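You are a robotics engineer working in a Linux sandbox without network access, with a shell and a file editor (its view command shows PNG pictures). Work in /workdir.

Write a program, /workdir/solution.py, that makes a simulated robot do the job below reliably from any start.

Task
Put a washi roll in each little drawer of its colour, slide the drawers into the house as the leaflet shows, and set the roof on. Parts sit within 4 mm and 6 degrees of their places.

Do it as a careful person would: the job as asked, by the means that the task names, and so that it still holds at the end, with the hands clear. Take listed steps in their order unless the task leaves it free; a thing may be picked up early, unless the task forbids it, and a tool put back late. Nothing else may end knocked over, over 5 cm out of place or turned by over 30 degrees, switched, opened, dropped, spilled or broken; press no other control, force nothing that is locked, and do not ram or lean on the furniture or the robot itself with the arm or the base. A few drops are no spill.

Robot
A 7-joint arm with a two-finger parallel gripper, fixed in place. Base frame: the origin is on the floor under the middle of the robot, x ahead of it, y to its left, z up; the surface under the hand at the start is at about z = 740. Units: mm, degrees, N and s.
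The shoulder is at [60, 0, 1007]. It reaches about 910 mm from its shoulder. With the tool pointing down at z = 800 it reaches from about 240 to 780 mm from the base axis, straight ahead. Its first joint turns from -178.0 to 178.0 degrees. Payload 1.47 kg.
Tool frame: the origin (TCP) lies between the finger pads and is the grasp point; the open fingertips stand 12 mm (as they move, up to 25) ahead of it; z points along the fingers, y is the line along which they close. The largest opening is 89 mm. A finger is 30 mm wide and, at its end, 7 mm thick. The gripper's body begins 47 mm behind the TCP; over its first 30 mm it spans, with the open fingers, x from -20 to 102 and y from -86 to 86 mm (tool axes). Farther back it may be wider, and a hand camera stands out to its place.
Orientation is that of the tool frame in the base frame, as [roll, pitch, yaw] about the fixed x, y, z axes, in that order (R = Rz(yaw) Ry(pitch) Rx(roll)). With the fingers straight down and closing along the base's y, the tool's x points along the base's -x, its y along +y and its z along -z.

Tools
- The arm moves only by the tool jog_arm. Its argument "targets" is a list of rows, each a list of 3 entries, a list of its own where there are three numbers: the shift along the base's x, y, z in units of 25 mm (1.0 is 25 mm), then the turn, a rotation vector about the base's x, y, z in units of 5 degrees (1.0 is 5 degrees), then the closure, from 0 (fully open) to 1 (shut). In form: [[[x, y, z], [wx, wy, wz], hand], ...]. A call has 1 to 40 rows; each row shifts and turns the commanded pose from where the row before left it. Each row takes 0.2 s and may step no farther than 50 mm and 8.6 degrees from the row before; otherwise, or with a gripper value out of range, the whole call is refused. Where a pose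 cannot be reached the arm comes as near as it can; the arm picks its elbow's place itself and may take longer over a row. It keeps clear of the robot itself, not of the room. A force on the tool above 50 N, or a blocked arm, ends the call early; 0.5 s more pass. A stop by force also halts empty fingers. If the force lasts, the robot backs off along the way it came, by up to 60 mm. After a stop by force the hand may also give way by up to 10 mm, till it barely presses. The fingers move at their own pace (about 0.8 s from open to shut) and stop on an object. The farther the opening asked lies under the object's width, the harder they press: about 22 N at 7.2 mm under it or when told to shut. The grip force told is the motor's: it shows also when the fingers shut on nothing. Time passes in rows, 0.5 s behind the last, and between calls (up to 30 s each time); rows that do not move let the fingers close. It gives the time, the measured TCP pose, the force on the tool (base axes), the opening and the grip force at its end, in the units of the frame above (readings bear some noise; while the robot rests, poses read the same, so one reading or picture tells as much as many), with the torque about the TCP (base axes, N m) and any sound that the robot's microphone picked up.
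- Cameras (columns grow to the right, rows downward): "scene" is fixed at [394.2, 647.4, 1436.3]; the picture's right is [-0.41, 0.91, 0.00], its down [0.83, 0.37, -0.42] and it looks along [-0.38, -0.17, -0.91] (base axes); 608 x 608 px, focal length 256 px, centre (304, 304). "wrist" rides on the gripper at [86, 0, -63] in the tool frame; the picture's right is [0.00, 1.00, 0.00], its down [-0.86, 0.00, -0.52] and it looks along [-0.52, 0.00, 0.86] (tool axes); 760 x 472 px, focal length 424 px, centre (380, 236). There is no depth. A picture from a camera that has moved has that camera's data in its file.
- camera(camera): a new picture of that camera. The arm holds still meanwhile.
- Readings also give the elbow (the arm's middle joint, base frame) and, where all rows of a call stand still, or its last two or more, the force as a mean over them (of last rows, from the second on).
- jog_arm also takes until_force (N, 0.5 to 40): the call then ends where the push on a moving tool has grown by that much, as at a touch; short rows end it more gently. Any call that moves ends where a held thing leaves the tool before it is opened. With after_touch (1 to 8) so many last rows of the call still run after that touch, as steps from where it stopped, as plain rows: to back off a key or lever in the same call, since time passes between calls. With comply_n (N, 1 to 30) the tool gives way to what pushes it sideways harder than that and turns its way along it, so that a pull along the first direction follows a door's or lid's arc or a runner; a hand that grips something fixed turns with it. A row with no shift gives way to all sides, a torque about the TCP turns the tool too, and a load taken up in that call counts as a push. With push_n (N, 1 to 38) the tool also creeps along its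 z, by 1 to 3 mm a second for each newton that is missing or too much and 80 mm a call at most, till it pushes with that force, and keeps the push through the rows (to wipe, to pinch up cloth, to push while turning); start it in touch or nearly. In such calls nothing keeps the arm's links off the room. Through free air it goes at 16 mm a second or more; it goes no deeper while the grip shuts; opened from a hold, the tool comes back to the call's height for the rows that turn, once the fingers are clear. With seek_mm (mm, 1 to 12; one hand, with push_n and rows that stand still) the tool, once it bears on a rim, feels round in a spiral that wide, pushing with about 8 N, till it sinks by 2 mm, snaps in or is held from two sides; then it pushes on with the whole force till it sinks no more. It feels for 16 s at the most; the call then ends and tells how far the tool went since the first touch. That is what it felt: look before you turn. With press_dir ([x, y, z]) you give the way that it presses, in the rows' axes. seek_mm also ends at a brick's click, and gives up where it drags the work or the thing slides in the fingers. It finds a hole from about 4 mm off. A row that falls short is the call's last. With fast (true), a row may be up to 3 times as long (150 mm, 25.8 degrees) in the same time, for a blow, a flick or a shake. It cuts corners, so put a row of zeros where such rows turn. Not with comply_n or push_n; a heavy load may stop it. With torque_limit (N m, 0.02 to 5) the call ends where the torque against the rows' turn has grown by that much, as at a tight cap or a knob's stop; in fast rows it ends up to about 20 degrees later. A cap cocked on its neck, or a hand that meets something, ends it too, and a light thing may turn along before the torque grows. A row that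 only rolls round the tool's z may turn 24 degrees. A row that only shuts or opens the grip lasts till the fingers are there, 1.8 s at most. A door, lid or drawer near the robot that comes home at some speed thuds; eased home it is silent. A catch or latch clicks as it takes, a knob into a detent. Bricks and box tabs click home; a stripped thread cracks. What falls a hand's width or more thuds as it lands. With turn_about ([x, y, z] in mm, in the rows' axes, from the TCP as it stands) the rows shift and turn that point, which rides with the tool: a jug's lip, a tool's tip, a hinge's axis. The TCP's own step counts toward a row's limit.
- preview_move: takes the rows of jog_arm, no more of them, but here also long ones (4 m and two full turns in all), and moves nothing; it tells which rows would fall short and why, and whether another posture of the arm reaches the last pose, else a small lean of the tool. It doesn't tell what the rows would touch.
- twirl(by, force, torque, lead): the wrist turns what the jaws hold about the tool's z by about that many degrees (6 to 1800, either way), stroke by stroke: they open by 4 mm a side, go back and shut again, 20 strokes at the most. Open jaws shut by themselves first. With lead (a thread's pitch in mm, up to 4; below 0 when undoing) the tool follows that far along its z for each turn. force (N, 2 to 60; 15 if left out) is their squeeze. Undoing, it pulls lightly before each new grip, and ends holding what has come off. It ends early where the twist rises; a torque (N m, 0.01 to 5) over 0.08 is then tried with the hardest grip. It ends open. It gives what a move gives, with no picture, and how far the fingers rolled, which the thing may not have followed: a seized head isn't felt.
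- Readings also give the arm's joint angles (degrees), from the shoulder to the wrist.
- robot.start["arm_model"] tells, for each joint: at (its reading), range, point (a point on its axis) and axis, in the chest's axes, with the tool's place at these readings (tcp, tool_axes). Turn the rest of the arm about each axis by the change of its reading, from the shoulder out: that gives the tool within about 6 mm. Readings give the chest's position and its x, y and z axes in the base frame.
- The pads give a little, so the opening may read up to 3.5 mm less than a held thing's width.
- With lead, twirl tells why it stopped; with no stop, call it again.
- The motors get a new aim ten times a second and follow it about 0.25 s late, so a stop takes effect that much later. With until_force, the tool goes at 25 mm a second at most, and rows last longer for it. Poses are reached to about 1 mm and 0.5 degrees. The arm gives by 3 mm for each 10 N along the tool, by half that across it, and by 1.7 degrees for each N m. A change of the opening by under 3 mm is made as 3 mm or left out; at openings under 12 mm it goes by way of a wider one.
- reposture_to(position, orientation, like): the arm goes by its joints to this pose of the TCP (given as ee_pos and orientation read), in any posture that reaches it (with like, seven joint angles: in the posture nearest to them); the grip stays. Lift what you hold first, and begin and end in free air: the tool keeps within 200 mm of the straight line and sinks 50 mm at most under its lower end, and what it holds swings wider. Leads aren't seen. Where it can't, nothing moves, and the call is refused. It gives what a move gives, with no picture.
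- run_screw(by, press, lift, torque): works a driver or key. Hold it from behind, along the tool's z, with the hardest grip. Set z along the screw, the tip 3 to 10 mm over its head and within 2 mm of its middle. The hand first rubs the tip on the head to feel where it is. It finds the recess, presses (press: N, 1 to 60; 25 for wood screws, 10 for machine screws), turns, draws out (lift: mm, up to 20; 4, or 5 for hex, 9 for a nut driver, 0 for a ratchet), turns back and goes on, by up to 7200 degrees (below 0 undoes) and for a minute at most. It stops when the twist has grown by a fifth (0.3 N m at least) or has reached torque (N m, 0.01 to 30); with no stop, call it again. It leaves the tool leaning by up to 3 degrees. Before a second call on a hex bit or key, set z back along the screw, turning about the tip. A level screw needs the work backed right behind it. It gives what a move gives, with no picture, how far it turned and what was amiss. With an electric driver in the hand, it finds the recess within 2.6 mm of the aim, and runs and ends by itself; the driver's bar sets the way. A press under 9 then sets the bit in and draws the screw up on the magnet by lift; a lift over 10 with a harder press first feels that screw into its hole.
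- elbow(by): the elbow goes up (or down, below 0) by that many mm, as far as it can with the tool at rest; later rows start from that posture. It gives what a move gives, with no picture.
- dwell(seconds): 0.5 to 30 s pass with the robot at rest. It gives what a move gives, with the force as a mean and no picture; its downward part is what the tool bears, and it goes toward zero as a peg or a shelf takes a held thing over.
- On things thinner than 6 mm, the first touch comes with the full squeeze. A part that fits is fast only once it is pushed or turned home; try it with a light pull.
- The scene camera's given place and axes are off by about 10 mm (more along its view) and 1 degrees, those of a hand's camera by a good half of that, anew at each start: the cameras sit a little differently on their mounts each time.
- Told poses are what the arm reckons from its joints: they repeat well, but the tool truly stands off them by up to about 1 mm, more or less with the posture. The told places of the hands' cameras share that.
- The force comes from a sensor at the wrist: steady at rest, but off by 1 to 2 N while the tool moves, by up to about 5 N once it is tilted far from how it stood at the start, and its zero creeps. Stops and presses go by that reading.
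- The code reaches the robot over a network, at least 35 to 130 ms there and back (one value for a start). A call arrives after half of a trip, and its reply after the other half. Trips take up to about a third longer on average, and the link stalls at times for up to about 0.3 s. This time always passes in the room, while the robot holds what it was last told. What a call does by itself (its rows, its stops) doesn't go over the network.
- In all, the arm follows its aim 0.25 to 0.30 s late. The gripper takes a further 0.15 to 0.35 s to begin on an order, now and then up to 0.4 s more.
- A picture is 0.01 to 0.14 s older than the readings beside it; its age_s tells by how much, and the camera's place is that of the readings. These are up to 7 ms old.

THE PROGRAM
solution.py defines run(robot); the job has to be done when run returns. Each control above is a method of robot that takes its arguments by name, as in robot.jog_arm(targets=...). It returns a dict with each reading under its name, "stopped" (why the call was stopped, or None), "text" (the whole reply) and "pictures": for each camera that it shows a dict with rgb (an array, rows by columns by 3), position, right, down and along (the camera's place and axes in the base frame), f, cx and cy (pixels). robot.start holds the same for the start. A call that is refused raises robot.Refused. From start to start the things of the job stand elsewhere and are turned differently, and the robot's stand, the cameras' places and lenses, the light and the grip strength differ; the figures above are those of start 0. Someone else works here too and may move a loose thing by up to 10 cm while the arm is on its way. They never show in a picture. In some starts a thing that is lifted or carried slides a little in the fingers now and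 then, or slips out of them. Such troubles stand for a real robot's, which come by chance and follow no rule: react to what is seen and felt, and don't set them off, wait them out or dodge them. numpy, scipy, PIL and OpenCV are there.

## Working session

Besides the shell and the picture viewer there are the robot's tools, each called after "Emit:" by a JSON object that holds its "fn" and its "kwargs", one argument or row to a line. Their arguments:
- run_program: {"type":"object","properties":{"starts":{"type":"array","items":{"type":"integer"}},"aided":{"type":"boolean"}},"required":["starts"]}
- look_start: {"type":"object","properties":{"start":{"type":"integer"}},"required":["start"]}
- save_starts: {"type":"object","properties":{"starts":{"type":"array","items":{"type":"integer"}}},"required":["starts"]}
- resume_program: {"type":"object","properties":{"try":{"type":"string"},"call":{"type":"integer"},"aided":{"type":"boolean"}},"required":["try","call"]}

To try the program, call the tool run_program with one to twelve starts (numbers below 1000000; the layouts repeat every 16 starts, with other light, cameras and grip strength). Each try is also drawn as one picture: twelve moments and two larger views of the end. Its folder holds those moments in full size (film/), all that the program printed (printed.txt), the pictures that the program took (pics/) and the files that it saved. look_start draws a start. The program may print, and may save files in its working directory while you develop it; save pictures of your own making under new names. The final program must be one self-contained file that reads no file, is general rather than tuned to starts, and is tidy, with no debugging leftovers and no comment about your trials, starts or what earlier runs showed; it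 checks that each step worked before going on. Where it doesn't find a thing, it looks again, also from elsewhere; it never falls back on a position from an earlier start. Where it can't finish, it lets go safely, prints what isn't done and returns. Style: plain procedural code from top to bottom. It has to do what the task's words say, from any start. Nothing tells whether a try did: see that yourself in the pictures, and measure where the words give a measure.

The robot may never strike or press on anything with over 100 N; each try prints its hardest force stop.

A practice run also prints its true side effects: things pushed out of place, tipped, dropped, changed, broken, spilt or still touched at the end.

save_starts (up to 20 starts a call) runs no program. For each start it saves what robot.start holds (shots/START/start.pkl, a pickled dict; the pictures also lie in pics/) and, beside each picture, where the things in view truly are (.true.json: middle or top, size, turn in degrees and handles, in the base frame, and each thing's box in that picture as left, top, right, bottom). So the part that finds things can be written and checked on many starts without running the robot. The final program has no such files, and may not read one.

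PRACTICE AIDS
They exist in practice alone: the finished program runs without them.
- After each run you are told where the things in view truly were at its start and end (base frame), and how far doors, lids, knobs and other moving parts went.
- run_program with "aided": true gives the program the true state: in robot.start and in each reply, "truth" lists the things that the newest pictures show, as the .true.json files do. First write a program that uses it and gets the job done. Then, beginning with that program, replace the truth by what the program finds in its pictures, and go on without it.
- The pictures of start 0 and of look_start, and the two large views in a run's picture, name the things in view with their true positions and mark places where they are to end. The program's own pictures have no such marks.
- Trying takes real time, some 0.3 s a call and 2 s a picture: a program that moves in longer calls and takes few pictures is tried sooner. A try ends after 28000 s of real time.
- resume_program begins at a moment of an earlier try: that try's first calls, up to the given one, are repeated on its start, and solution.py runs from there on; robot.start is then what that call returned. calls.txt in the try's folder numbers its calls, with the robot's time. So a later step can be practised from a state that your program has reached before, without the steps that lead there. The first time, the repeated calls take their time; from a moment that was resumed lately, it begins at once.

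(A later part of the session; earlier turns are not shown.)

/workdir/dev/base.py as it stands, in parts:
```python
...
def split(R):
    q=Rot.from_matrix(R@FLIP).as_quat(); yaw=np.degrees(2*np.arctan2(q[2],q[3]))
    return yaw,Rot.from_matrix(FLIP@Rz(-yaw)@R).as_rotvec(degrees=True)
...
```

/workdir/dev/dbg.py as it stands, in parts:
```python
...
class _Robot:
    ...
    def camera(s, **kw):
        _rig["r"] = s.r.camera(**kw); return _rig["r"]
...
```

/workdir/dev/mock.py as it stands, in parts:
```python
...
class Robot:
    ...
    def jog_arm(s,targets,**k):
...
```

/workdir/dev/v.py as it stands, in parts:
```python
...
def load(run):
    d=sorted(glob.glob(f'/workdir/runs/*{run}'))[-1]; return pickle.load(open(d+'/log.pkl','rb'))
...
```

```bash
cd /workdir && cp solution.py dev/final_044.py && cat > solution.py <<'E'
import numpy as np
def run(robot):
    print(robot.start["text"])
    d = np.array([-0.743, 0.669, 0])
    r = robot.camera(camera="wrist")
    r = robot.camera(camera="scene")
    for k in range(8):
        r = robot.jog_arm(targets=[[list(d * 1 / 25), [0, 0, 0], 1.0]] + [[[0, 0, 0], [0, 0, 0], 1.0]] * 3)
        print(k, r["ee_pos"], r["mean force"], r["moment"], r["stopped"])
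    robot.camera(camera="wrist")
E
```

```text
(no output)
```

Emit:
{"fn": "resume_program", "kwargs": {
  "try": "045_start156",
  "call": 680
}}

```text
start 156: the program ran to its end; ended at 1111 s after 11 calls; force stops 0; side effects: none; picture: runs/046_start156/film.png
truly, at the start (base frame, mm): drawer house middle [198.0, 451.0, 789.0], turned 48.0 degrees; teal matchbox tray middle [-262.0, 290.0, 756.0], turned 10.0 degrees; teal washi roll middle [555.0, 497.0, 753.0], turned 92.0 degrees; yellow matchbox tray middle [-112.0, 306.0, 757.0], turned 45.0 degrees; yellow washi roll middle [328.0, 609.0, 752.0], turned 150.0 degrees; pink matchbox tray middle [-125.0, 543.0, 757.0], turned 1.0 degrees; pink washi roll middle [323.0, 464.0, 753.0], turned 78.0 degrees; yellow matchbox tray middle [-290.0, 384.0, 756.0], turned -11.0 degrees; yellow washi roll middle [314.0, 533.0, 753.0], turned -88.0 degrees; pink matchbox tray middle [-205.0, 543.0, 757.0], turned 1.0 degrees; pink washi roll middle [513.0, 303.0, 752.0], turned 84.0 degrees; teal matchbox tray middle [-20.0, 548.0, 757.0], turned 68.0 degrees; teal washi roll middle [529.0, 396.0, 753.0], turned 105.0 degrees; pink matchbox tray middle [-124.0, 448.0, 757.0], turned 1.0 degrees; pink washi roll middle [454.0, 334.0, 753.0], turned -95.0 degrees; teal matchbox tray middle [2.0, 352.0, 756.0], turned -3.0 degrees
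truly, at the end (base frame, mm): drawer house middle [190.0, 456.0, 789.0], turned 48.0 degrees; teal matchbox tray middle [195.0, 452.0, 815.0], turned 49.0 degrees; yellow matchbox tray middle [230.0, 480.0, 815.0], turned 48.0 degrees; pink matchbox tray middle [196.0, 450.0, 790.0], turned 48.0 degrees; yellow matchbox tray middle [166.0, 417.0, 790.0], turned 49.0 degrees; pink matchbox tray middle [165.0, 418.0, 815.0], turned 48.0 degrees; teal matchbox tray middle [225.0, 485.0, 790.0], turned 48.0 degrees; teal washi roll middle [163.0, 422.0, 763.0], turned -145.0 degrees; pink matchbox tray middle [225.0, 485.0, 765.0], turned 48.0 degrees; pink washi roll middle [192.0, 452.0, 789.0], turned 17.0 degrees; teal matchbox tray middle [166.0, 418.0, 765.0], turned 48.0 degrees; yellow matchbox tray middle [196.0, 451.0, 765.0], turned 48.0 degrees; yellow washi roll middle [160.0, 418.0, 789.0], turned 43.0 degrees; card roof middle [457.0, 605.0, 772.0], turned -141.0 degrees; drawer house parts board middle [441.0, 457.0, 743.0], turned 2.0 degrees; drawer house leaflet middle [148.0, 751.0, 873.0], turned -2.0 degrees
clock: 1099.3
ee_pos: [267.3, 449.9, 834.9]
orientation: [180.0, 0.1, -41.8]
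force: [-1.2, 0.0, -0.4]
moment: [0.0, -0.19, 0.0]
opening: 0.0
grasp_force: 22.3
joint angles: [175.4, -70.3, -89.7, 115.5, -71.9, 81.8, 151.5]
elbow: [339.1, 30.1, 1106.1]
out of reach, approached as far as the arm can: row 4 (row 4: joint 1 at its end (1 is at the shoulder); short by 4.0 mm and 0.0 degrees)
joints allow a turn about the tool's z of: [20.0, -320.0]
chest position: [-0.1, -0.0, 1007.0]
chest axes: [[1.0, 0.0, 0.0], [0.0, 1.0, 0.0], [0.0, 0.0, 1.0]]
0 [266.8, 450.3, 835.3] [-1.38, 0.18, -0.38] [-0.04, -0.19, -0.01] None
1 [266.8, 450.2, 835.3] [-1.17, 0.04, -0.32] [0.0, -0.19, -0.01] None
2 [266.7, 450.9, 835.2] [-1.15, 0.37, -0.32] [-0.05, -0.17, 0.0] None
3 [268.0, 451.0, 835.6] [-1.08, 0.13, -0.42] [-0.01, -0.17, 0.0] None
4 [266.5, 451.1, 836.1] [-0.91, -0.08, -0.34] [0.03, -0.12, 0.0] None
5 [267.8, 451.4, 836.3] [-0.77, 0.15, -0.39] [-0.05, -0.12, 0.0] None
6 [267.6, 452.4, 836.2] [-1.08, 0.05, -0.52] [0.01, -0.15, 0.0] None
7 [267.6, 452.3, 836.2] [-1.05, -0.2, -0.43] [0.02, -0.18, -0.01] None
```

```bash
cd /workdir && cp dev/final_044.py solution.py && cat dev/p5_look.py dev/p6_hand.py
```

```text
# ---------------------------------------------------------------- looking round

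def take_view(rig):
    tool, picture = rig["hand"]["pose"], rig["robot"].camera(camera="wrist")["pictures"]["wrist"]
    fingers = tool @ finger_boxes(rig["reply"]["opening"] + (3.5 if gripping(rig) else 0))
    return make_view(picture, tool @ rig.setdefault("camera", inv(tool) @ camera_pose(picture)), rig["mount"], fingers)


def look(rig):
    view = take_view(rig)
    update_things(view, rig["things"])
    return view


def overview(rig, angles, pitches, r=530):
    """Takes the camera high over the table to each bearing, and there to each pitch."""
    for k, angle in enumerate(dict.fromkeys(np.clip(angles, -110, 108))):
        for pitch in pitches[::(-1) ** k]:
            if travel(rig, aimed_at(polar(r, angle, 1160), angle, pitch, 0)) is not None:
                yield angle


def read_leaflet(rig):
    """Looks for the leaflet, faces it and reads which colour goes where."""
    leaflet = rig["leaflet"]
    for _ in overview(rig, bearing(middle(rig["house"])) + np.array([5, 30, -20, 55, -45]), (70, 56)):
        found = search(take_view(rig), leaflet, NO_BOXES, UNCALIBRATED)
        for r in (530, 470) if found else ():
            place = polar(r, bearing(middle(found)), 1160)
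            ahead = middle(found) - place
            pitch = np.degrees(np.arctan2(norm(ahead[:2]), -ahead[2])) + 26
            if travel(rig, aimed_at(place, bearing(place), pitch, 0)) is not None:
                view = take_view(rig)
                faced = search(view, leaflet, NO_BOXES, UNCALIBRATED)
                pattern = faced and faced["shown"] > 0.6 and read_pattern(view, faced)
                if pattern:
                    leaflet["pose"] = faced["pose"]
                    return pattern
    return None


def find_house(rig):
    start = bearing(rig["hand"]["pose"][:3, 3])
    for _ in overview(rig, start + np.array([0, 35, 70, -35, -70, -105, 105]), (22, 45)):
        found = search(take_view(rig), rig["house"], NO_BOXES, UNCALIBRATED)
        if found:
            rig["house"]["pose"] = found["pose"]
            return True
    return False


def calibrate(rig):
    """Finds how the camera sits on its mount, and which side of the house is its front, from
    pictures of the house taken from all round."""
    house, views = rig["house"], []
    centre = middle(house)
    for roll, first_pitch in ((150, -15), (90, 20), (30, -15), (-30, 30), (-90, -15), (-150, 10)):
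        poses = [aimed_at(centre, bearing(centre) - roll, pitch, 240) for pitch in range(first_pitch, 45, 10)]
        if travel(rig, *poses) is not None:
            views.append(take_view(rig))
    found = [one for view in views if (one := search(view, house, NO_BOXES, UNCALIBRATED))]
    if len(views) < 4 or not found:
        return False
    centre = np.median([middle(one) for one in found], axis=0)
    yaw = yaw_of(max(found, key=lambda t: t["support"])["pose"])
    guesses = [shift(*centre[:2], TABLE) @ turn((yaw + end) * Z) for end in (0, 180)]
    mount, pose, agreed = max((fit_mount(views, dict(house, pose=guess), rig["mount"]) for guess in guesses),
                              key=lambda result: np.mean(result[2]))
    if min(agreed) < 0.5 or np.mean(agreed) < 0.76:
        return False
    rig["mount"], rig["middle"] = mount, bearing(centre)
    house.update(pose=pose, distance=240)
    return True


def survey(rig, wanted):
    """Looks over the table, from ever new places, till all these things are found."""
    rounds = {530: (-38, 0, 35, 70), 440: (105, 55, 17, -20, -60, -100), 600: (-80, -50, -12, 23, 58)}
    for r, angles in rounds.items():
        for _ in overview(rig, rig["middle"] + np.array(angles), (45, 15), r):
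            look(rig)
            if all(thing["pose"] is not None for thing in wanted):
                return True
    return False


def look_at(rig, place, distance):
    """Checks the things round a place from this far off."""
    poses = [aimed_at(place, bearing(place) + roll, pitch, distance)
             for roll in (0, 60, -60, 120) for pitch in (15, 25, 5, 35)]
    if travel(rig, *poses) is not None:
        look(rig)


def look_for(rig, thing):
    """Whether the thing's place is known, if need be after looking round where it last was and then everywhere."""
    for distance in (330, 250, 430):
        if thing["pose"] is None and thing["last"] is not None:
            look_at(rig, np.r_[thing["last"][:2, 3], TABLE], distance)
    return thing["pose"] is not None or survey(rig, [thing])


def find(rig, thing):
    require(look_for(rig, thing), f"the {name_of(thing)} can't be found")


def learn_the_table(rig):
    """Finds the house, reads the leaflet, calibrates the camera and finds all the parts.
    The places where parts lie flat, and those between them, are kept for setting things aside."""
    things = rig["things"]
    if "middle" not in rig:
        require(find_house(rig), "the house can't be found")
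        rig["pattern"] = rig["pattern"] or read_leaflet(rig)
        require(rig["pattern"], "the leaflet can't be read")
        require(calibrate(rig), "the pictures of the house don't agree")
    require(survey(rig, things), "not all the parts can be found")
    flat = [t for t in things[3:] if lean_of(t["pose"]) < 6]
    rig["places"] = [(a["pose"] + b["pose"])[:3, 3] / 2 for a, b in itertools.combinations_with_replacement(flat, 2)
                     if a["kind"] == b["kind"]]
    rig["table"] = ConvexHull([t["pose"][:2, 3] for t in things]).equations


# ---------------------------------------------------------------- taking things and putting them down

HOVER = 65.0
# How far under and over a thing's width the fingers are set, to hold it and to let it go.
SQUEEZE = {"roll": 8, "drawer": 3.5, "roof": 5, "house": 3.5}
RELEASE = {"roll": 8, "drawer": 5, "roof": 8}
# How far a fit may shift and turn a thing in the fingers.
HELD = {"roll": (1.5, 1.5, 1.5, 4, 4, 0.01), "drawer": (0.5, 0.5, 0.5, 1, 0.5, 0.5), "roof": (1.5, 1, 1.5, 1, 2, 1)}


def grasp_at(point, yaw, pitch, width, cost=0.0, slide=0.0, askew=0.0):
    """A grasp, with the fingertips' edge through the point of the thing: the tool's pose in the
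    thing's frame, and the thing's in the tool's once the fingers have squared it up."""
    tool, square = (shift(point) @ pointing_down(yaw, pitch) @ turn(a * X) @ shift(slide, 0, -tips_ahead(width))
                    for a in (askew, 0))
    return {"tool": tool, "seat": inv(square), "width": width, "cost": cost + abs(pitch) / 8 + abs(askew) / 2,
            "span": width / np.cos(np.radians(askew)) + abs(askew) / 2}


ROLL_GRASPS = [grasp_at(7.5 * Z, yaw, pitch, 30, slide=slide) for yaw in range(0, 360, 15)
               for pitch, slide in ((0, 0), (12, 0), (-12, 0), (24, 5), (-24, -5), (34, 8))]
FRONT_GRASPS = [grasp_at((0, -22, 10), -90, pitch, 42, cost) for pitch, cost in ((-15, -4), (-8, -1.5), (0, 0))]
DRAWER_GRASPS = [grasp_at((x, y, 10 + abs(pitch) / 8), yaw + end, pitch, width, cost)
                 for x, y, yaw, width, cost in ((0, 0, 90, 42, 0), (0, -18, 90, 42, 1), (0, 18, 90, 42, 1),
                                                (-22.5, 0, 0, 50, 4), (22.5, 0, 0, 50, 4))
                 for end in (0, 180) for pitch in (0, 12, -12, 24)]
# The roof is taken off its middle where that is needed to keep an eave in the camera's view.
ROOF_GRASPS = [grasp_at(22 * Z, yaw, pitch, 57.2, slide=slide, askew=askew) for yaw in (0, 180)
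               for pitch, slide in ((0, 7), (10, 3), (-10, 8), (20, 0), (-20, 8), (30, 0))
               for askew in (0, 5, -5, 10, -10, 15, -15)]
HOUSE_GRASPS = [grasp_at(83 * Z, yaw, pitch, 52.4) for yaw in (0, 180) for pitch in (0, 12, -12)]
GRASPS = {"roll": ROLL_GRASPS, "drawer": DRAWER_GRASPS, "roof": ROOF_GRASPS}


def awkwardness(rig, tool, opening, *left_out):
    """How ill the hand would stand at this pose and above it; infinite if it can't."""
    reach = min(reach_left(tool), reach_left(raised(tool, HOVER)))
    lean = lean_of(tool @ DOWN)
    if reach < 2 or lean > 42:
        return np.inf
    free = gap(tool @ hand_boxes(opening), boxes_but(rig["things"], *left_out))
    if free < 1 or gap(tool @ hand_boxes(opening), TABLE_TOP) < 1.5:
        return np.inf
    roll = abs(arm_coordinates(tool)[3])
    return max(8 - free, 0) + lean / 10 + roll / 90 + max(roll - 150, 0) / 10 + max(15 - reach, 0) / 5


def easiest(rig, tools, opening, *left_out):
    """Those of the tool's poses that can be taken, the least awkward first."""
    ranked = sorted((awkwardness(rig, tool, opening, *left_out), k) for k, tool in enumerate(tools))
    return [tools[k] for ill, k in ranked if ill < np.inf]


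def with_contents(rig, thing):
    return [thing] + borne_by(rig["things"], thing)


def rank_grasps(rig, thing, grasps, serves, *left_out):
    """The grasps that the hand has room for and that serve the purpose, the best first."""
    ranked, left_out = [], with_contents(rig, thing) + list(left_out)
    for grasp in grasps:
        ill, opening = min((awkwardness(rig, thing["pose"] @ grasp["tool"], grasp["span"] + spare, *left_out) + cost,
                            grasp["span"] + spare) for spare, cost in ((14, 0), (8, 1.5), (5, 4)))
        if ill < np.inf:
            ranked.append(dict(grasp, cost=grasp["cost"] + ill, opening=opening))
    return list(itertools.islice((g for g in sorted(ranked, key=lambda g: g["cost"]) if serves(g["seat"])), 8))


def has_moved(thing, pose, by):
    return (thing["pose"] is None or norm(middle(thing) - middle(dict(thing, pose=pose))) > by
            or norm(turn_of(inv(pose) @ thing["pose"])) > 2 * by)


def let_go(rig, thing):
    """Opens the fingers a little and counts the thing as loose where it is."""
    attach(thing, None, thing["pose"])
    thing["distance"] = np.inf
    set_fingers(rig, rig["width"] + RELEASE[thing["kind"]])


def measure_seat(rig, view, thing, others):
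    """Fits the held thing to the picture, where it may have swivelled and sunk in the fingers; false if
    it doesn't fit. A drawer gives in the grip, so its model is narrowed to the opening."""
    spread = np.array(HELD[thing["kind"]])
    squeezed = thing["kind"] == "drawer" and rig["width"] == 42
    squeeze = np.diag([min(rig["reply"]["opening"], 42) / 42 if squeezed else 1, 1, 1, 1])
    model = dict(thing, pose=thing["pose"] @ squeeze)
    held = fit(view, model, others, spread)
    if held["support"] < 0.8:
        tips = rig["hand"]["pose"] @ shift(0, 0, 15)
        starts = [tips @ shift(0, 0, sunk) @ turn(angle * Y) @ inv(tips) @ model["pose"]
                  for sunk in (0, 3) for angle in range(-12, 13, 3)]
        trials = [fit(view, dict(model, pose=start), others, 4 * spread) for start in starts]
        trials.append(fit(view, model, others, 6 * spread, (24, 18, 12, 9, 7, 5, 3, 2, 1.5)))
        slid = max(trials, key=lambda trial: trial["support"])
        held = slid if slid["support"] > held["support"] + 0.03 else held
    if held["support"] > 0.5:
        attach(thing, rig["hand"], held["pose"] @ inv(squeeze))
        follow(rig["things"])
    return held["support"] > 0.5


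def check_hold(rig, thing):
    """Takes a picture and measures in it how the held thing sits in the fingers."""
    view = take_view(rig)
    require(measure_seat(rig, view, thing, NO_BOXES), f"the {name_of(thing)} doesn't sit right in the fingers")
    update_things(view, rig["things"])
    return view


def grip(rig, thing, grasps, serves):
    """Closes the fingers on the thing, checking on the way down that it still lies there."""
    contents = len(with_contents(rig, thing))
    ranked = rank_grasps(rig, thing, grasps, serves)
    straighten(rig, 50)
    number = travel(rig, *[raised(thing["pose"] @ grasp["tool"], HOVER) for grasp in ranked], down=HOVER)
    require(number is not None, f"the {name_of(thing)} can't be taken as it lies", thing)
    grasp = ranked[number]
    set_fingers(rig, grasp["opening"])
    for height in (30 if thing["kind"] in ("roll", "drawer") else HOVER, 0):
        planned = thing["pose"]
        look(rig)
        require(thing["seen"] and not has_moved(thing, planned, 8), f"the {name_of(thing)} isn't where it was")
        require(len(with_contents(rig, thing)) == contents, f"the {name_of(thing)} doesn't hold what it should")
        tool = thing["pose"] @ grasp["tool"]
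        require(room(rig, tool, grasp["opening"], *with_contents(rig, thing)) > 0,
                f"something is in the way of the {name_of(thing)}", thing)
        require(glide(rig, raised(tool, height), step=10, until_force=6),
                f"the fingers can't get down to the {name_of(thing)}", thing)
    rig["width"] = grasp["width"]
    set_fingers(rig, grasp["width"] - SQUEEZE[thing["kind"]])
    require(gripping(rig) and abs(rig["reply"]["opening"] - grasp["width"] + 1) < 3,
            f"the fingers missed the {name_of(thing)}")
    return grasp


def pick(rig, thing, grasps, serves):
    """Takes the thing, lifts it and measures how it sits."""
    grasp = grip(rig, thing, grasps, serves)
    attach(thing, rig["hand"], rig["hand"]["pose"] @ (grasp["seat"] if thing["kind"] == "roof" else
                                                     inv(rig["hand"]["pose"]) @ thing["pose"]))
    glide(rig, raised(rig["hand"]["pose"], 38), step=12)
    check_hold(rig, thing)


def loose(rig, kind):
    return [thing for thing in rig["things"] if thing["kind"] == kind and thing["parent"] is None]


def forecourt(rig):
    """The space in front of the house that the hand needs to bring the drawers in."""
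    return rig["house"]["pose"] @ box(-100, 100, -125, HOUSE_FACE, 0, HOUSE_TOP)[None]


def free_places(rig, thing):
    """Poses on the table, the nearest first, where the thing would stand free and handy."""
    moved = with_contents(rig, thing)
    taken = np.concatenate([boxes_but(rig["things"], *moved), forecourt(rig)])
    places = sorted(rig["places"], key=lambda place: norm(place - thing["pose"][:3, 3]) + abs(radius(place) - 500)
                    + 20 * max(bearing(place) - 100, 0))
    poses = (shift(place) @ turn((bearing(place) + yaw) * Z) for place in places for yaw in (0, 45, 135, 180))
    free = (pose for pose in poses if gap(boxes_of(thing, pose), taken) > 24)
    if thing["kind"] == "drawer":
        free = (pose for pose in free if awkwardness(rig, pose @ FRONT_GRASPS[0]["tool"], 56, *moved) < 5)
    return list(itertools.islice(free, 16))


def put_down(rig, thing):
    """Sets the held thing on a free place or, if none can be reached, straight down."""
    opening = rig["width"] + RELEASE[thing["kind"]]
    for _ in range(3):
        poses = free_places(rig, thing) if look_for(rig, rig["house"]) else []
        tools = easiest(rig, [pose @ inv(thing["seat"]) for pose in poses], opening, *with_contents(rig, thing))
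        number = travel(rig, *[raised(tool, 40) for tool in tools], down=40)
        if number is None:
            break
        look(rig)
        if room(rig, raised(tools[number], 10), opening) > 0:
            break
    glide(rig, raised(rig["hand"]["pose"], TABLE - thing["pose"][2, 3]), step=8, until_force=3)
    let_go(rig, thing)
    glide(rig, raised(rig["hand"]["pose"], 50))
    look(rig)
    if not thing["seen"] and thing["pose"] is not None:
        lose(thing, rig["things"])


def make_room(rig, wanted, blockers=()):
    """Moves one thing to a free place: a blocker, or else a wanted thing or a neighbour of one."""
    apart = [(min(gap(boxes_of(thing), boxes_of(one)) for one in wanted), thing)
             for kind in GRASPS for thing in loose(rig, kind)]
    near = [thing for room_left, thing in sorted(apart, key=lambda pair: pair[0]) if room_left < 45]
    for thing in sorted(list(blockers) + near, key=lambda t: t["moves"]):
        rig["places"] = [place for place in rig["places"] if norm(place - thing["pose"][:3, 3]) > 45]
        places = free_places(rig, thing)

        def serves(seat):
            return easiest(rig, [pose @ inv(seat) for pose in places], 60, *with_contents(rig, thing))

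        if thing["moves"] < 3 and rank_grasps(rig, thing, GRASPS[thing["kind"]], serves):
            pick(rig, thing, GRASPS[thing["kind"]], serves)
            thing.update(moves=thing["moves"] + 1, faults=0)
            put_down(rig, thing)
            return
    require(False, f"there is no way to get at the {name_of(wanted[0])}")
```

```bash
cd /workdir && grep -h SHORT runs/04[23]_start*/trace.txt | cut -c1-520 | head -20; echo; grep -c straighten runs/04[23]_start*/trace.txt | tr '\n' ' '; echo; grep -h straighten runs/04[23]_start*/trace.txt | head -40
```

```text
71 SHORT head_for [-52.5, 64.9, -44.7, 59.0, 46.2, 59.3, -19.0] [736. -75. 814.  -0.  -0.  12.] -> [297.  48. 837.  -6.  -0.  12.] at [300.  47. 813.  -6.  -0.  12.] [175.4, 39.3, -115.6, 167.0, 64.5, 37.7, -50.6] 'clock: 443.4\nee_pos: [264.6, 219.0, 813.3]\norientation: [179.6, -11.7, 53.3]\nforce: [0.3, 0.3, -0.4]\nmoment: [-0.04, 0.04, 0.0]\nopening: 29.6\ngrasp_force: 27.7\njoint angles: [175.4, 39.3, -115.6, 167.0, 64.5, 37.7, -50.6]\nelbow: [-102.8, 60.9, 1247.9]\nout of reach, approached as far as the arm c

runs/042_start116/trace.txt:3 runs/042_start117/trace.txt:2 runs/042_start118/trace.txt:1 runs/042_start119/trace.txt:0 runs/042_start120/trace.txt:0 runs/042_start121/trace.txt:0 runs/042_start122/trace.txt:1 runs/042_start123/trace.txt:4 runs/042_start124/trace.txt:5 runs/042_start125/trace.txt:2 runs/042_start126/trace.txt:1 runs/042_start127/trace.txt:0 runs/043_start128/trace.txt:0 runs/043_start129/trace.txt:1 runs/043_start130/trace.txt:0 runs/043_start131/trace.txt:0 runs/043_start137/trace.txt:0 runs/043_start138/trace.txt:0 runs/043_start140/trace.txt:7 runs/043_start141/trace.txt:1 runs/043_start142/trace.txt:1 runs/043_start143/trace.txt:1 
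71 straighten 0 True [ 175.   39. -116.] [22. 19. 30.]
73 straighten 50 False [ 28. -34.  27.] [21. 19. 33.]
127 straighten 50 False [ -8.  28. -36.] [-61.  18.  28.]
81 straighten 50 False [ 65.  14. -59.] [-18.  19.  31.]
140 straighten 50 False [ 103.  -36. -125.] [-59.  18.  28.]
67 straighten 50 False [-19.  34. 110.] [51. 19. 31.]
71 straighten 50 False [ 22.  40. 112.] [70. 19. 30.]
29 straighten 50 False [-58. -32.  36.] [-39.  19.  28.]
41 straighten 50 False [ 115.   35. -138.] [-39.  18.  29.]
103 straighten 50 False [  76.  -17. -103.] [-51.  19.  32.]
158 straighten 50 False [-137.   23.  108.] [-55.  19.  31.]
28 straighten 50 False [-24.  30. 110.] [47. 19. 31.]
40 straighten 50 False [-27.  27. 110.] [48. 19. 30.]
67 straighten 50 False [-12.  50. 110.] [48. 19. 30.]
81 straighten 50 False [-46.  20. 108.] [40. 19. 31.]
136 straighten 50 False [-17.  84. 109.] [38. 19. 31.]
31 straighten 50 False [-27.   6. 105.] [49. 19. 31.]
61 straighten 50 False [ -5.  44. 103.] [49. 19. 31.]
40 straighten 50 False [-16.  28. 102.] [48. 19. 31.]
60 straighten 50 False [-40. -24. 110.] [55. 19. 31.]
28 straighten 50 False [-25.  30. 110.] [47. 19. 31.]
40 straighten 50 False [-25.  29. 110.] [47. 19. 31.]
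64 straighten 50 False [-12.  51. 110.] [47. 19. 31.]
78 straighten 50 False [-50.  18. 111.] [40. 19. 31.]
114 straighten 50 False [-47.   1. 106.] [38. 19. 31.]
132 straighten 50 False [-58.  22. 122.] [40. 19. 31.]
141 straighten 50 False [-16.  86. 110.] [38. 19. 31.]
72 straighten 50 False [ -6.  41. 102.] [49. 19. 31.]
47 straighten 50 False [ -7.  50. 106.] [48. 19. 31.]
17 straighten 50 False [-89. -29. 129.] [27. 19. 30.]
```

```bash
cd /workdir && python - <<'E'
import pickle,glob
p=sorted(glob.glob('shots/*/start.pkl'))[0]; s=pickle.load(open(p,'rb')); m=s['arm_model']; print(type(m)); print(m)
E
python - <<'E'
import glob,json,numpy as np
for run in ('045_start157',):
    d='/workdir/runs/'+run
    C=[l.split() for l in open(d+'/calls.txt')]; pics=sorted(glob.glob(d+'/pics/*_wrist.png'),key=lambda p:int(p.split('/')[-1].split('_')[0])); cams=[i for i,c in enumerate(C) if c[-1]=='camera']; pics=pics[-len(cams):]
    for k,(c,p) in enumerate(zip(cams,pics)):
        if 18<k<100:
            j=json.load(open(p[:-4]+'.json')); print(k,C[c][0],C[c][1],p.split('/')[-1][:-10],np.round(j['position']).astype(int),''.join(x[-1][0] for x in C[c+1:cams[k+1]]))
E
```

```text
<class 'dict'>
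{'at': [98.79, 5.8, 0.12, 97.12, -0.05, 77.1, -81.02], 'range': [[-175.0, 175.0], [-116.0, 118.0], [-175.0, 175.0], [-3.0, 181.0], [-175.0, 175.0], [-95.0, 178.0], [-175.0, 175.0]], 'point': [[60.0, 0.0, 0.0], [60.0, 0.0, 0.0], [55.5, 29.2, 291.5], [47.4, 80.8, 286.2], [-6.9, 427.8, 285.2], [-6.9, 427.8, 285.2], [-18.7, 502.8, 188.1]], 'axis': [[0.0, 0.0, 1.0], [-0.9883, -0.1527, 0.0], [-0.0154, 0.0998, 0.9949], [-0.988, -0.1548, 0.0002], [-0.1509, 0.9629, -0.2236], [-0.9879, -0.155, -0.0007], [0.0007, -0.0002, -1.0]], 'slides': [False, False, False, False, False, False, False], 'tcp': [-18.5, 502.8, 38.3], 'tool_axes': [[-1.0, 0.0012, -0.0007], [0.0012, 1.0, -0.0002], [0.0007, -0.0002, -1.0]]}
19 62 94.1 075 [ 38 491 906] pj
20 65 97.5 079 [ 209  578 1106] pjj
21 69 104.6 084 [448 580 908] j
22 71 107.5 086 [448 579 871] jjj
23 75 114.2 091 [448 579 878] pj
24 78 120.7 095 [ 37 612 892] jjj
25 82 127.7 100 [ 38 612 906] pj
26 85 131.0 103 [ 209  578 1106] pjj
27 89 137.5 108 [384 484 905] j
28 91 140.4 110 [385 481 870] jjj
29 95 147.4 115 [385 480 878] pj
30 98 154.1 119 [-66 400 892] jjj
31 102 161.1 123 [-63 400 905] pj
32 105 165.3 127 [ 208  578 1105] pjj
33 109 172.6 131 [462 327 916] j
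34 111 175.3 134 [462 327 881] jjj
35 115 182.2 138 [462 327 889] pjj
36 119 193.5 143 [-73 544 896] jjpj
37 124 207.2 149 [338 427 880] jjj
38 128 213.8 153 [337 427 890] pj
39 131 217.7 156 [ 208  578 1106] pjj
40 135 224.7 161 [400 411 906] j
41 137 227.5 163 [399 408 870] jjj
42 141 234.1 168 [400 408 878] pjj
43 145 244.7 173 [-65 546 894] jjj
44 149 252.0 177 [-67 545 906] pj
45 152 256.0 180 [ 209  578 1106] pjj
46 156 262.9 185 [470 452 906] j
47 158 265.8 187 [470 450 871] jjj
48 162 272.6 191 [470 450 879] pjj
49 166 285.0 196 [-269  482  888] jjpjj
50 172 301.9 203 [332 461 882] jjj
51 176 308.6 207 [332 461 890] pj
52 179 312.2 210 [ 209  578 1106] pjj
53 183 319.1 215 [397 447 905] j
54 185 321.9 217 [396 444 871] jjj
55 189 328.5 221 [397 443 880] pjj
56 193 341.0 226 [-263  485  890] jjj
57 197 348.6 230 [-265  488  898] pj
58 200 353.5 233 [ 208  577 1107] pjj
59 204 361.1 238 [552 408 906] j
60 206 363.9 240 [552 405 871] jjj
61 210 370.8 244 [552 405 879] pjj
62 214 383.8 249 [-166  430  892] jjj
63 218 391.1 253 [-165  430  906] pj
64 221 395.7 256 [ 208  578 1106] pjj
65 225 403.7 261 [656 419 907] j
66 227 406.6 263 [658 419 872] jjj
67 231 413.4 267 [658 420 880] pjj
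68 235 424.4 272 [-58 643 895] jjj
69 239 431.6 276 [-56 643 906] pj
70 242 435.6 279 [ 208  578 1105] pjj
71 246 443.6 283 [639 307 913] j
72 248 446.3 285 [640 306 878] jjj
73 252 453.0 290 [639 307 887] pjj
74 256 465.5 294 [-165  525  893] jjj
75 260 472.7 299 [-163  526  905] pj
76 263 477.3 302 [ 208  578 1107] pjj
77 267 485.1 306 [691 472 910] j
78 269 487.9 308 [692 471 875] jjj
79 273 494.5 312 [693 471 882] pjj
80 277 507.2 317 [-149  598  928] jjj
81 281 514.3 321 [-151  599  938] pjj
82 285 521.1 325 [-91 420 880] j
83 287 524.1 327 [-91 419 847] jjj
84 291 531.1 332 [-90 419 855] pjj
85 295 542.5 336 [325 328 894] jj
86 298 549.2 339 [336 360 803] jjj
87 302 557.2 343 [307 365 822] jpj
88 306 561.6 348 [307 329 899] jj
89 309 568.3 351 [326 362 810] jjj
90 313 576.3 355 [295 368 829] jpj
91 317 580.7 359 [293 331 905] jj
92 320 587.2 362 [313 361 817] jjj
93 324 595.2 367 [283 369 834] j
94 326 598.7 369 [269 378 841] jjpj
95 331 604.8 374 [292 361 912] jpjjjjpj
96 340 618.7 383 [293 361 911] pjjj
97 345 632.5 389 [-42 334 879] j
98 347 635.4 391 [-39 335 847] jjj
99 351 642.3 395 [-39 335 855] pjj
```

```bash
cd /workdir/dev && cat > mm.py <<'E'
import cv2, numpy as np, json, sys, glob
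d=glob.glob('/workdir/runs/*'+sys.argv[1])[-1]+'/pics/'; sc=float(sys.argv[2]); nc=int(sys.argv[3]); ims=[]
for i in sys.argv[4:]:
    im=cv2.imread(d+f'{int(i):03d}_wrist.png'); im=cv2.resize(im,None,fx=sc,fy=sc,interpolation=cv2.INTER_AREA); cv2.putText(im,str(i),(4,18),0,0.6,(255,0,0),2); ims.append(im)
while len(ims)%nc: ims.append(ims[0]*0)
cv2.imwrite('t.png',np.vstack([np.hstack(ims[k:k+nc]) for k in range(0,len(ims),nc)]))
E
python mm.py 045_start157 0.62 3 138 143 149 153 191 196 203 207 226
```

```text
(no output)
```

View /workdir/dev/t.png

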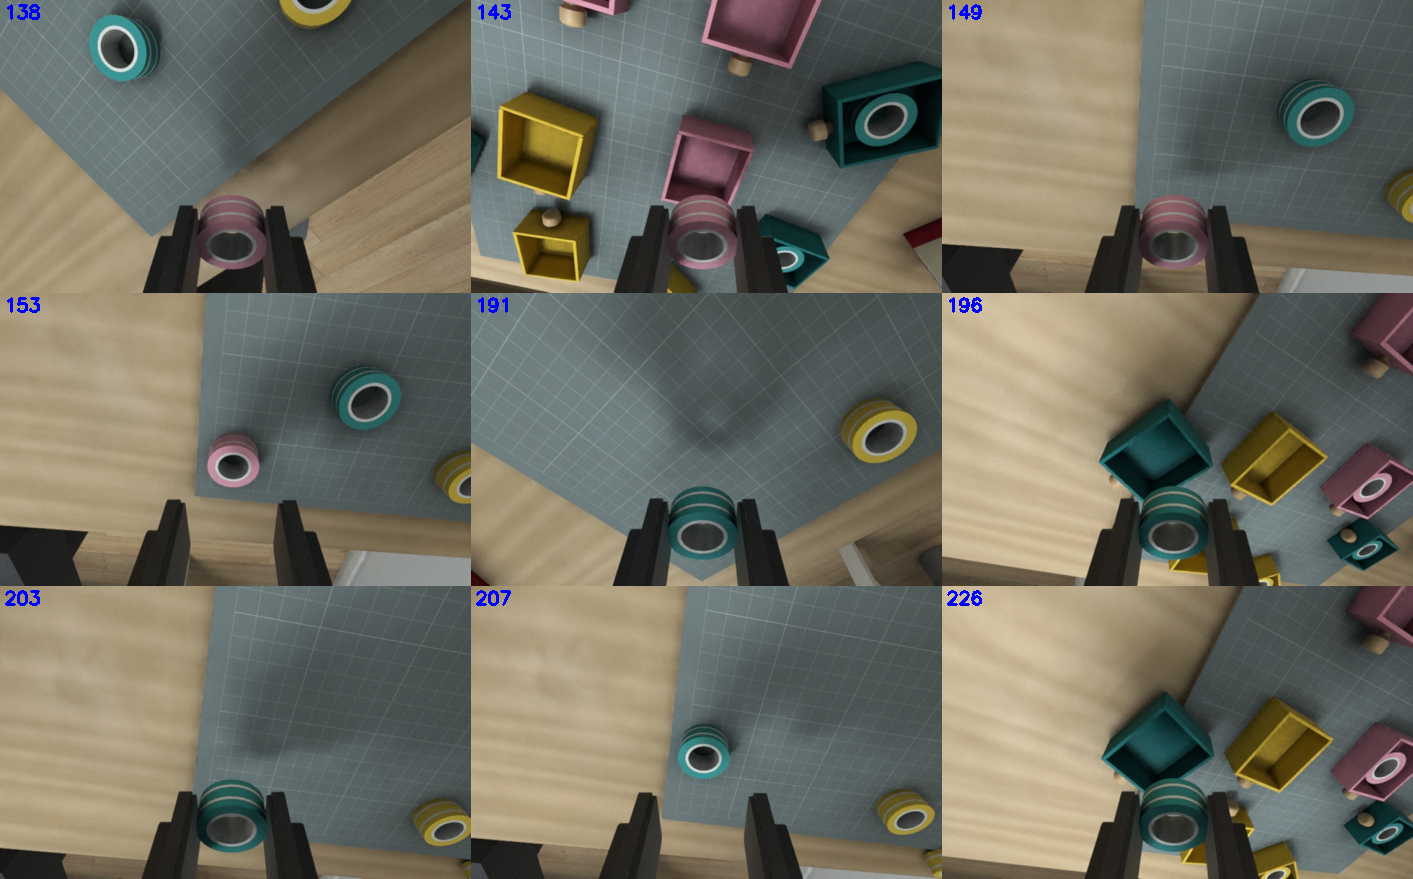

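```bash
cd /workdir && cat > solution.py <<'E'
def run(robot):
    print(robot.start["text"])
E
python - <<'E'
import glob,json,numpy as np
d='/workdir/runs/044_start150'
C=[l.split() for l in open(d+'/calls.txt')]; pics=sorted(glob.glob(d+'/pics/*_wrist.png'),key=lambda p:int(p.split('/')[-1].split('_')[0])); cams=[i for i,c in enumerate(C) if c[-1]=='camera']; pics=pics[-len(cams):]
for k,(c,p) in enumerate(zip(cams[:-1],pics)):
    s=''.join(x[-1][0] for x in C[c+1:cams[k+1]])
    if k>60 and s.startswith('jjp') and s!='jjpj' or (k>60 and 'r' in s):
        j=json.load(open(p[:-4]+'.json')); print(k,C[c][0],C[c][1],p.split('/')[-1][:-10],np.round(j['position']).astype(int),s)
E
cat runs/044_start150/printed.txt
```

```text
63 212 375.1 246 [ 186  545 1107] pjrpjj
97 349 621.3 392 [-144  398  883] jjpppppppppppppppppppppppppjrpj
Trouble: the fingers can't get down to the teal drawer.
Done: the drawers are filled and in the house, and the roof is on.
```

Emit:
{"fn": "resume_program", "kwargs": {
  "try": "045_start157",
  "call": 120
}}

```text
start 157: the program ran to its end; ended at 197 s after 0 calls; force stops 0; side effects: chest tape pink0 is still touched; chest pink2 is still touched; picture: runs/047_start157/film.png
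truly, at the start (base frame, mm): drawer house middle [186.0, 488.0, 789.0], turned 59.0 degrees; teal matchbox tray middle [-211.0, 408.0, 756.0], turned -21.0 degrees; teal washi roll middle [405.0, 503.0, 753.0], turned 105.0 degrees; yellow matchbox tray middle [-32.0, 315.0, 757.0], turned 48.0 degrees; yellow washi roll middle [566.0, 289.0, 751.0], turned -150.0 degrees; pink matchbox tray middle [-50.0, 551.0, 757.0], turned 3.0 degrees; pink washi roll middle [403.0, 291.0, 751.0], turned 153.0 degrees; yellow matchbox tray middle [-130.0, 356.0, 757.0], turned -172.0 degrees; yellow washi roll middle [342.0, 406.0, 753.0], turned -60.0 degrees; pink matchbox tray middle [-130.0, 547.0, 757.0], turned 3.0 degrees; pink washi roll middle [585.0, 375.0, 753.0], turned -61.0 degrees; teal matchbox tray middle [28.0, 521.0, 757.0], turned -55.0 degrees; teal washi roll middle [346.0, 341.0, 753.0], turned 161.0 degrees; pink matchbox tray middle [-45.0, 457.0, 757.0], turned 3.0 degrees; pink washi roll middle [609.0, 448.0, 753.0], turned -106.0 degrees; teal matchbox tray middle [30.0, 406.0, 757.0], turned -97.0 degrees
truly, at the end (base frame, mm): drawer house middle [186.0, 488.0, 789.0], turned 59.0 degrees; teal washi roll middle [32.0, 525.0, 755.0], turned 131.0 degrees; yellow matchbox tray middle [-32.0, 315.0, 757.0], turned 48.0 degrees; yellow washi roll middle [566.0, 289.0, 751.0], turned -150.0 degrees; pink matchbox tray middle [-50.0, 551.0, 757.0], turned 3.0 degrees; pink washi roll middle [-45.0, 462.0, 770.0], turned -144.0 degrees; yellow matchbox tray middle [-130.0, 356.0, 757.0], turned -172.0 degrees; yellow washi roll middle [-35.0, 319.0, 755.0], turned -11.0 degrees; pink matchbox tray middle [-130.0, 547.0, 757.0], turned 3.0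 degrees; pink washi roll middle [585.0, 375.0, 753.0], turned -61.0 degrees; teal matchbox tray middle [28.0, 522.0, 757.0], turned -55.0 degrees; teal washi roll middle [36.0, 405.0, 755.0], turned -159.0 degrees; pink matchbox tray middle [-45.0, 457.0, 757.0], turned 3.0 degrees; pink washi roll middle [609.0, 448.0, 753.0], turned -106.0 degrees; teal matchbox tray middle [30.0, 406.0, 757.0], turned -97.0 degrees; teal washi roll middle [410.0, 388.0, 753.0], turned 72.0 degrees
clock: 196.7
ee_pos: [-46.2, 462.7, 793.6]
orientation: [-179.7, -0.4, 108.4]
force: [0.2, -0.2, 1.3]
mean force: [-0.28, -0.07, 1.1]
moment: [0.0, -0.04, 0.0]
opening: 29.2
grasp_force: 23.6
joint angles: [80.6, 18.0, 22.2, 127.4, -10.9, 36.0, 2.2]
elbow: [63.1, 138.1, 1271.3]
joints allow a turn about the tool's z of: [190.0, -210.0]
chest position: [-0.2, -0.1, 1007.2]
chest axes: [[1.0, 0.0, 0.0], [0.0, 1.0, 0.0], [0.0, 0.0, 1.0]]
stopped in row 6: the force on the tool changed by as much as was asked; the commanded pose now lies on the row's line, as far along as the tool got
```

Emit:
{"fn": "resume_program", "kwargs": {
  "try": "044_start150",
  "call": 350
}}

```text
start 150: the program ran to its end; ended at 622 s after 0 calls; force stops 0; side effects: none; picture: runs/048_start150/film.png
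truly, at the start (base frame, mm): drawer house middle [167.0, 455.0, 789.0], turned -126.0 degrees; teal matchbox tray middle [-198.0, 323.0, 757.0], turned 113.0 degrees; teal washi roll middle [330.0, 290.0, 752.0], turned 56.0 degrees; yellow matchbox tray middle [-72.0, 447.0, 757.0], turned 0.0 degrees; yellow washi roll middle [406.0, 288.0, 752.0], turned -153.0 degrees; pink matchbox tray middle [-153.0, 542.0, 757.0], turned 0.0 degrees; pink washi roll middle [263.0, 362.0, 753.0], turned 128.0 degrees; yellow matchbox tray middle [-317.0, 322.0, 756.0], turned 113.0 degrees; yellow washi roll middle [491.0, 487.0, 753.0], turned -15.0 degrees; pink matchbox tray middle [-233.0, 542.0, 757.0], turned 0.0 degrees; pink washi roll middle [364.0, 384.0, 753.0], turned -125.0 degrees; teal matchbox tray middle [-79.0, 593.0, 757.0], turned 20.0 degrees; teal washi roll middle [260.0, 479.0, 751.0], turned 80.0 degrees; pink matchbox tray middle [-161.0, 460.0, 757.0], turned -66.0 degrees; pink washi roll middle [459.0, 406.0, 753.0], turned -177.0 degrees; teal matchbox tray middle [-52.0, 321.0, 757.0], turned -130.0 degrees
truly, at the end (base frame, mm): drawer house middle [168.0, 453.0, 789.0], turned -125.0 degrees; teal matchbox tray middle [-198.0, 323.0, 757.0], turned 113.0 degrees; pink matchbox tray middle [136.0, 420.0, 765.0], turned -125.0 degrees; pink washi roll middle [-156.0, 462.0, 755.0], turned -134.0 degrees; yellow matchbox tray middle [-317.0, 322.0, 756.0], turned 113.0 degrees; yellow washi roll middle [-232.0, 451.0, 755.0], turned 24.0 degrees; pink matchbox tray middle [-233.0, 542.0, 757.0], turned 0.0 degrees; teal washi roll middle [-49.0, 318.0, 755.0], turned -148.0 degrees; pink matchbox tray middle [-161.0, 460.0, 757.0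], turned -66.0 degrees; pink washi roll middle [-233.0, 547.0, 755.0], turned -100.0 degrees; teal matchbox tray middle [-52.0, 321.0, 757.0], turned -130.0 degrees; teal washi roll middle [-203.0, 322.0, 755.0], turned 14.0 degrees; yellow matchbox tray middle [-232.0, 447.0, 757.0], turned 0.0 degrees; card roof middle [433.0, 598.0, 771.0], turned -174.0 degrees; drawer house parts board middle [-172.0, 447.0, 743.0], turned 0.0 degrees
clock: 622.2
ee_pos: [-67.2, 334.3, 843.8]
orientation: [-179.9, 14.5, 140.4]
force: [-0.3, -0.2, 0.5]
moment: [0.04, -0.02, 0.02]
opening: 56.1
grasp_force: 0.1
joint angles: [112.4, -0.4, 1.8, 137.8, -7.6, 55.9, -21.1]
elbow: [38.8, 45.9, 1300.0]
out of reach, approached as far as the arm can: row 1 (row 1: the arm would meet the robot's body; short by 9.0 mm and 0.0 degrees)
joints allow a turn about the tool's z of: [190.0, -150.0]
chest position: [-0.0, -0.1, 1007.0]
chest axes: [[1.0, 0.0, 0.0], [0.0, 1.0, 0.0], [0.0, 0.0, 1.0]]
```

```bash
cd /workdir && cp dev/final_044.py solution.py && sed -n 1,27p dev/p1_geo.py && sed -n 186,215p dev/p1_geo.py && sed -n 130,262p dev/p3_find.py
```

```text
"""Put a washi roll into each drawer, slide the drawers into the house, set the roof on.

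Everything is found with the wrist camera, by fitting edge models of the parts to its pictures.
The job goes one step at a time (take_next_step). A step whose check fails is broken off, and the
next one is chosen from what the pictures then show.

Poses are 4 x 4 matrices in the base frame (mm, degrees). A part's origin is the middle of its
foot, and its front faces its own -y. All that is known is kept in one dict, the rig.
"""
import contextlib
import itertools

import cv2
import numpy as np
from numpy.linalg import inv, norm
from scipy.sparse.csgraph import dijkstra
from scipy.spatial import ConvexHull, KDTree
from scipy.spatial.transform import Rotation

TABLE = 740.0
SHOULDER = np.array([60.0, 0.0, 1007.0])
COLOURS = ("teal", "yellow", "pink")
X, Y, Z = np.eye(3)


# ---------------------------------------------------------------- poses

    """A box as the matrix that maps the cube from -1 to 1 onto it."""
    low, high = np.array([x0, y0, z0]), np.array([x1, y1, z1])
    return shift((low + high) / 2) @ np.diag([*((high - low) / 2), 1])


EDGES = {("house", "cream"): house_edges(), ("roof", "red"): roof_edges(), ("leaflet", "cream"): leaflet_edges(),
         **{(kind, colour): edges(colour) for colour in COLOURS
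            for kind, edges in (("drawer", drawer_edges), ("roll", roll_edges), ("core", core_edges))}}
EDGES = {name: np.array(rows) for name, rows in EDGES.items()}
BOXES = {"drawer": np.array([box(-21, 21, -25, 25, 0, 22), box(-5.5, 5.5, -36, -25, 5.5, 16.5)]),
         "roll": np.array([turn(a * Z) @ box(-14.5, 14.5, -4, 4, 0, 15) for a in (0, 45, 90, 135)]),
         "house": np.array([box(-68.8, 68.8, -26.2, 26.2, 0, HOUSE_TOP), box(-44, 44, -23.5, 23.5, HOUSE_TOP, 97.7)]),
         "roof": np.array([turn(a * Z) @ shift(0, 0, 51.5) @ turn(33.85 * Y) @ box(0, 92, -28.6, 28.6, -4, -0.5)
                           for a in (0, 180)] + [box(-36, 36, -28.6, 28.6, 0, 26)]),
         "leaflet": np.array([SHEET @ box(-210, 210, 0, 297, -6, 0), box(-210, 210, 0, 195, 0, 4)])}
NO_BOXES = BOXES["core"] = np.zeros((0, 4, 4))
WALLS = np.array([turn(a * Z) @ wall for a in (0, 180)
                  for wall in (box(19, 21, -25, 25, 0, 22), box(-21, 21, 23, 25, 0, 22))])
MIDDLE = {"drawer": 11 * Z, "roll": 7.5 * Z, "core": 15 * Z, "house": 50 * Z, "roof": 22 * Z,
          "leaflet": at(SHEET, 148 * Y)}


def middle(thing):
    return at(thing["pose"], MIDDLE[thing["kind"]])


def boxes_of(thing, pose=None):
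    return (thing["pose"] if pose is None else pose) @ BOXES[thing["kind"]]


            drawer["knob"] += sign * weight * (min(contrast, 40) - 14)
    if drawer["knob"] < 0:
        drawer["pose"], drawer["knob"] = drawer["pose"] @ turn(180 * Z), -drawer["knob"]


def still_there(view, thing, others):
    """Whether the thing's colour shows where it was last seen."""
    kind = thing["kind"]
    probes = at(thing["pose"], circle({"roll": 12.5}.get(kind, 16), {"house": 95}.get(kind, 2 * MIDDLE[kind][2])))
    probes = probes[in_sight(view, probes, others)]
    return len(probes) < 16 or share_of(view, thing["colour"], probes) > 0.7


def follow(things):
    """Moves the things that are held or lie in others along with what bears them."""
    for thing in things:
        if thing["parent"] is not None:
            thing["pose"] = None if thing["parent"]["pose"] is None else thing["parent"]["pose"] @ thing["seat"]


def borne_by(things, bearer):
    direct = [thing for thing in things if thing["parent"] is bearer]
    return direct + [thing for one in direct for thing in borne_by(things, one)]


def attach(thing, parent, pose):
    thing.update(pose=pose, parent=parent, seat=None if parent is None else inv(parent["pose"]) @ pose)


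def lose(thing, things):
    thing.update(last=thing["pose"], pose=None, parent=None, seen=False)
    follow(things)


def missing(things, kind, colour):
    return [thing for thing in things if (thing["kind"], thing["colour"]) == (kind, colour)
            and thing["pose"] is None and thing["parent"] is None]


def colour_at(view, points):
    """The colour that most of these points have in the picture, or None."""
    shares = [share_of(view, colour, points) for colour in COLOURS]
    return COLOURS[np.argmax(shares)] if max(shares) > 0.5 else None


def look_into(view, drawer, things, others):
    """Checks whether a roll lies flat in the drawer, going by its white core."""
    walls, known = np.concatenate([drawer["pose"] @ WALLS, others]), borne_by(things, drawer)
    if not in_sight(view, at(drawer["pose"], circle(11, 17)), walls).all():
        return
    cores = (fit(view, dict(drawer, kind="core", pose=drawer["pose"] @ shift(x, y, 2)), walls, (3, 3, 0.7, 2, 2, 0.01))
             for x in (0, -3, 3) for y in (0, -3.5, 3.5, -7, 7))
    core = next((core for core in cores if core["support"] > 0.6), None)
    if core:
        for roll in known or missing(things, "roll", colour_at(view, at(core["pose"], circle(12.7, 15))))[:1]:
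            attach(roll, drawer, core["pose"])
            roll["seen"] = True
    elif known and norm(middle(drawer) - view["pose"][:3, 3]) < 230:
        lose(known[0], things)


def check_thing(view, thing, things):
    """Measures a thing anew if the picture shows it well, or counts it as lost if it is gone."""
    others = boxes_but(things, thing, *[t for t in borne_by(things, thing) if t["kind"] == "roll"])
    agreed, shown = support(view, thing, others)
    distance = norm(middle(thing) - view["pose"][:3, 3])
    if shown < 0.3 or distance > 600:
        return
    if agreed > 0.6 and (shown < 0.5 or distance > 1.4 * thing["distance"]):
        thing["seen"] = True
        return
    fitted = best_fit(view, thing, others)
    if fitted["support"] > 0.62 and fitted["shown"] > 0.3:
        thing.update(pose=fitted["pose"], seen=True, distance=distance)
        follow(things)
    elif not still_there(view, thing, others) or (shown > 0.6 and distance < 250):
        lose(thing, things)


def seek_missing(view, things, kind, colour):
    """Searches the picture for the things of this sort whose places aren't known."""
    while wanted := missing(things, kind, colour):
        found = search(view, wanted[0], boxes_but(things))
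        if found is None or any(t["pose"] is not None and norm(middle(t) - middle(found)) < 22 for t in things):
            return
        thing = min(wanted, key=lambda t: 1e3 if t["last"] is None else norm(t["last"][:3, 3] - middle(found)))
        if thing["last"] is not None and thing["last"][:3, 1] @ found["pose"][:3, 1] < 0:
            found["pose"] = found["pose"] @ turn(180 * Z)
        thing.update(pose=found["pose"], seen=True, knob=0.0, distance=norm(middle(found) - view["pose"][:3, 3]))
        follow(things)


def update_things(view, things):
    """Checks all loose things that the picture should show, and looks for those that are missing."""
    for thing in things[1:]:
        thing["seen"] = False
        if thing["parent"] is None and thing["pose"] is not None:
            check_thing(view, thing, things)
    for kind, colour in dict.fromkeys((t["kind"], t["colour"]) for t in things[1:]):
        seek_missing(view, things, kind, colour)
    for drawer in [t for t in things if t["kind"] == "drawer" and t["seen"]]:
        others = boxes_but(things, drawer, *borne_by(things, drawer))
        face_knob_forward(view, drawer, others)
        if borne_by(things, drawer) or any(missing(things, "roll", colour) for colour in COLOURS):
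            look_into(view, drawer, things, others)
    follow(things)


def read_pattern(view, leaflet):
    """The drawers' colours in the leaflet's picture of the finished house, by row from the bottom
    and by column from the left, or None if they don't come out as three of each colour."""
    cells = list(itertools.product(range(3), range(3)))
    patches = at(leaflet["pose"] @ SHEET,
                 [[[-64.5 + 29.5 * column + dx, 40.5 + 14.7 * row - 5.6 * column - 0.19 * dx + dy, 0]
                   for dx in (-10, -8, -6, 6, 8, 10) for dy in (-3, 0, 3)] for row, column in cells])
    shades = np.median(sample(view["log"], pixels(view, patches)), axis=1)
    keys = (shades - shades.mean(0)) @ np.transpose([TINT[colour] for colour in COLOURS])
    clear = keys.max(1).min() > 0.1 and in_sight(view, patches.reshape(-1, 3), NO_BOXES).all()
    if clear and list(np.bincount(keys.argmax(1))) == [3, 3, 3]:
        return {cell: COLOURS[k] for cell, k in zip(cells, keys.argmax(1))}
    return None


def list_things():
    """A record for each thing: its pose (None while unknown) and its last known one, what bears it and
    its seat there, whether the newest picture showed it and from how far it was measured, how sure the
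    knob's end is, how often its place made a step fail, and how often it was set aside."""
    names = [("leaflet", "cream"), ("house", "cream"), ("roof", "red")]
    names += [(kind, colour) for kind in ("drawer", "roll") for colour in COLOURS for _ in range(3)]
    return [{"kind": kind, "colour": colour, "pose": None, "last": None, "parent": None, "seat": None,
             "seen": False, "distance": np.inf, "knob": 0.0, "faults": 0, "moves": 0} for kind, colour in names]
```

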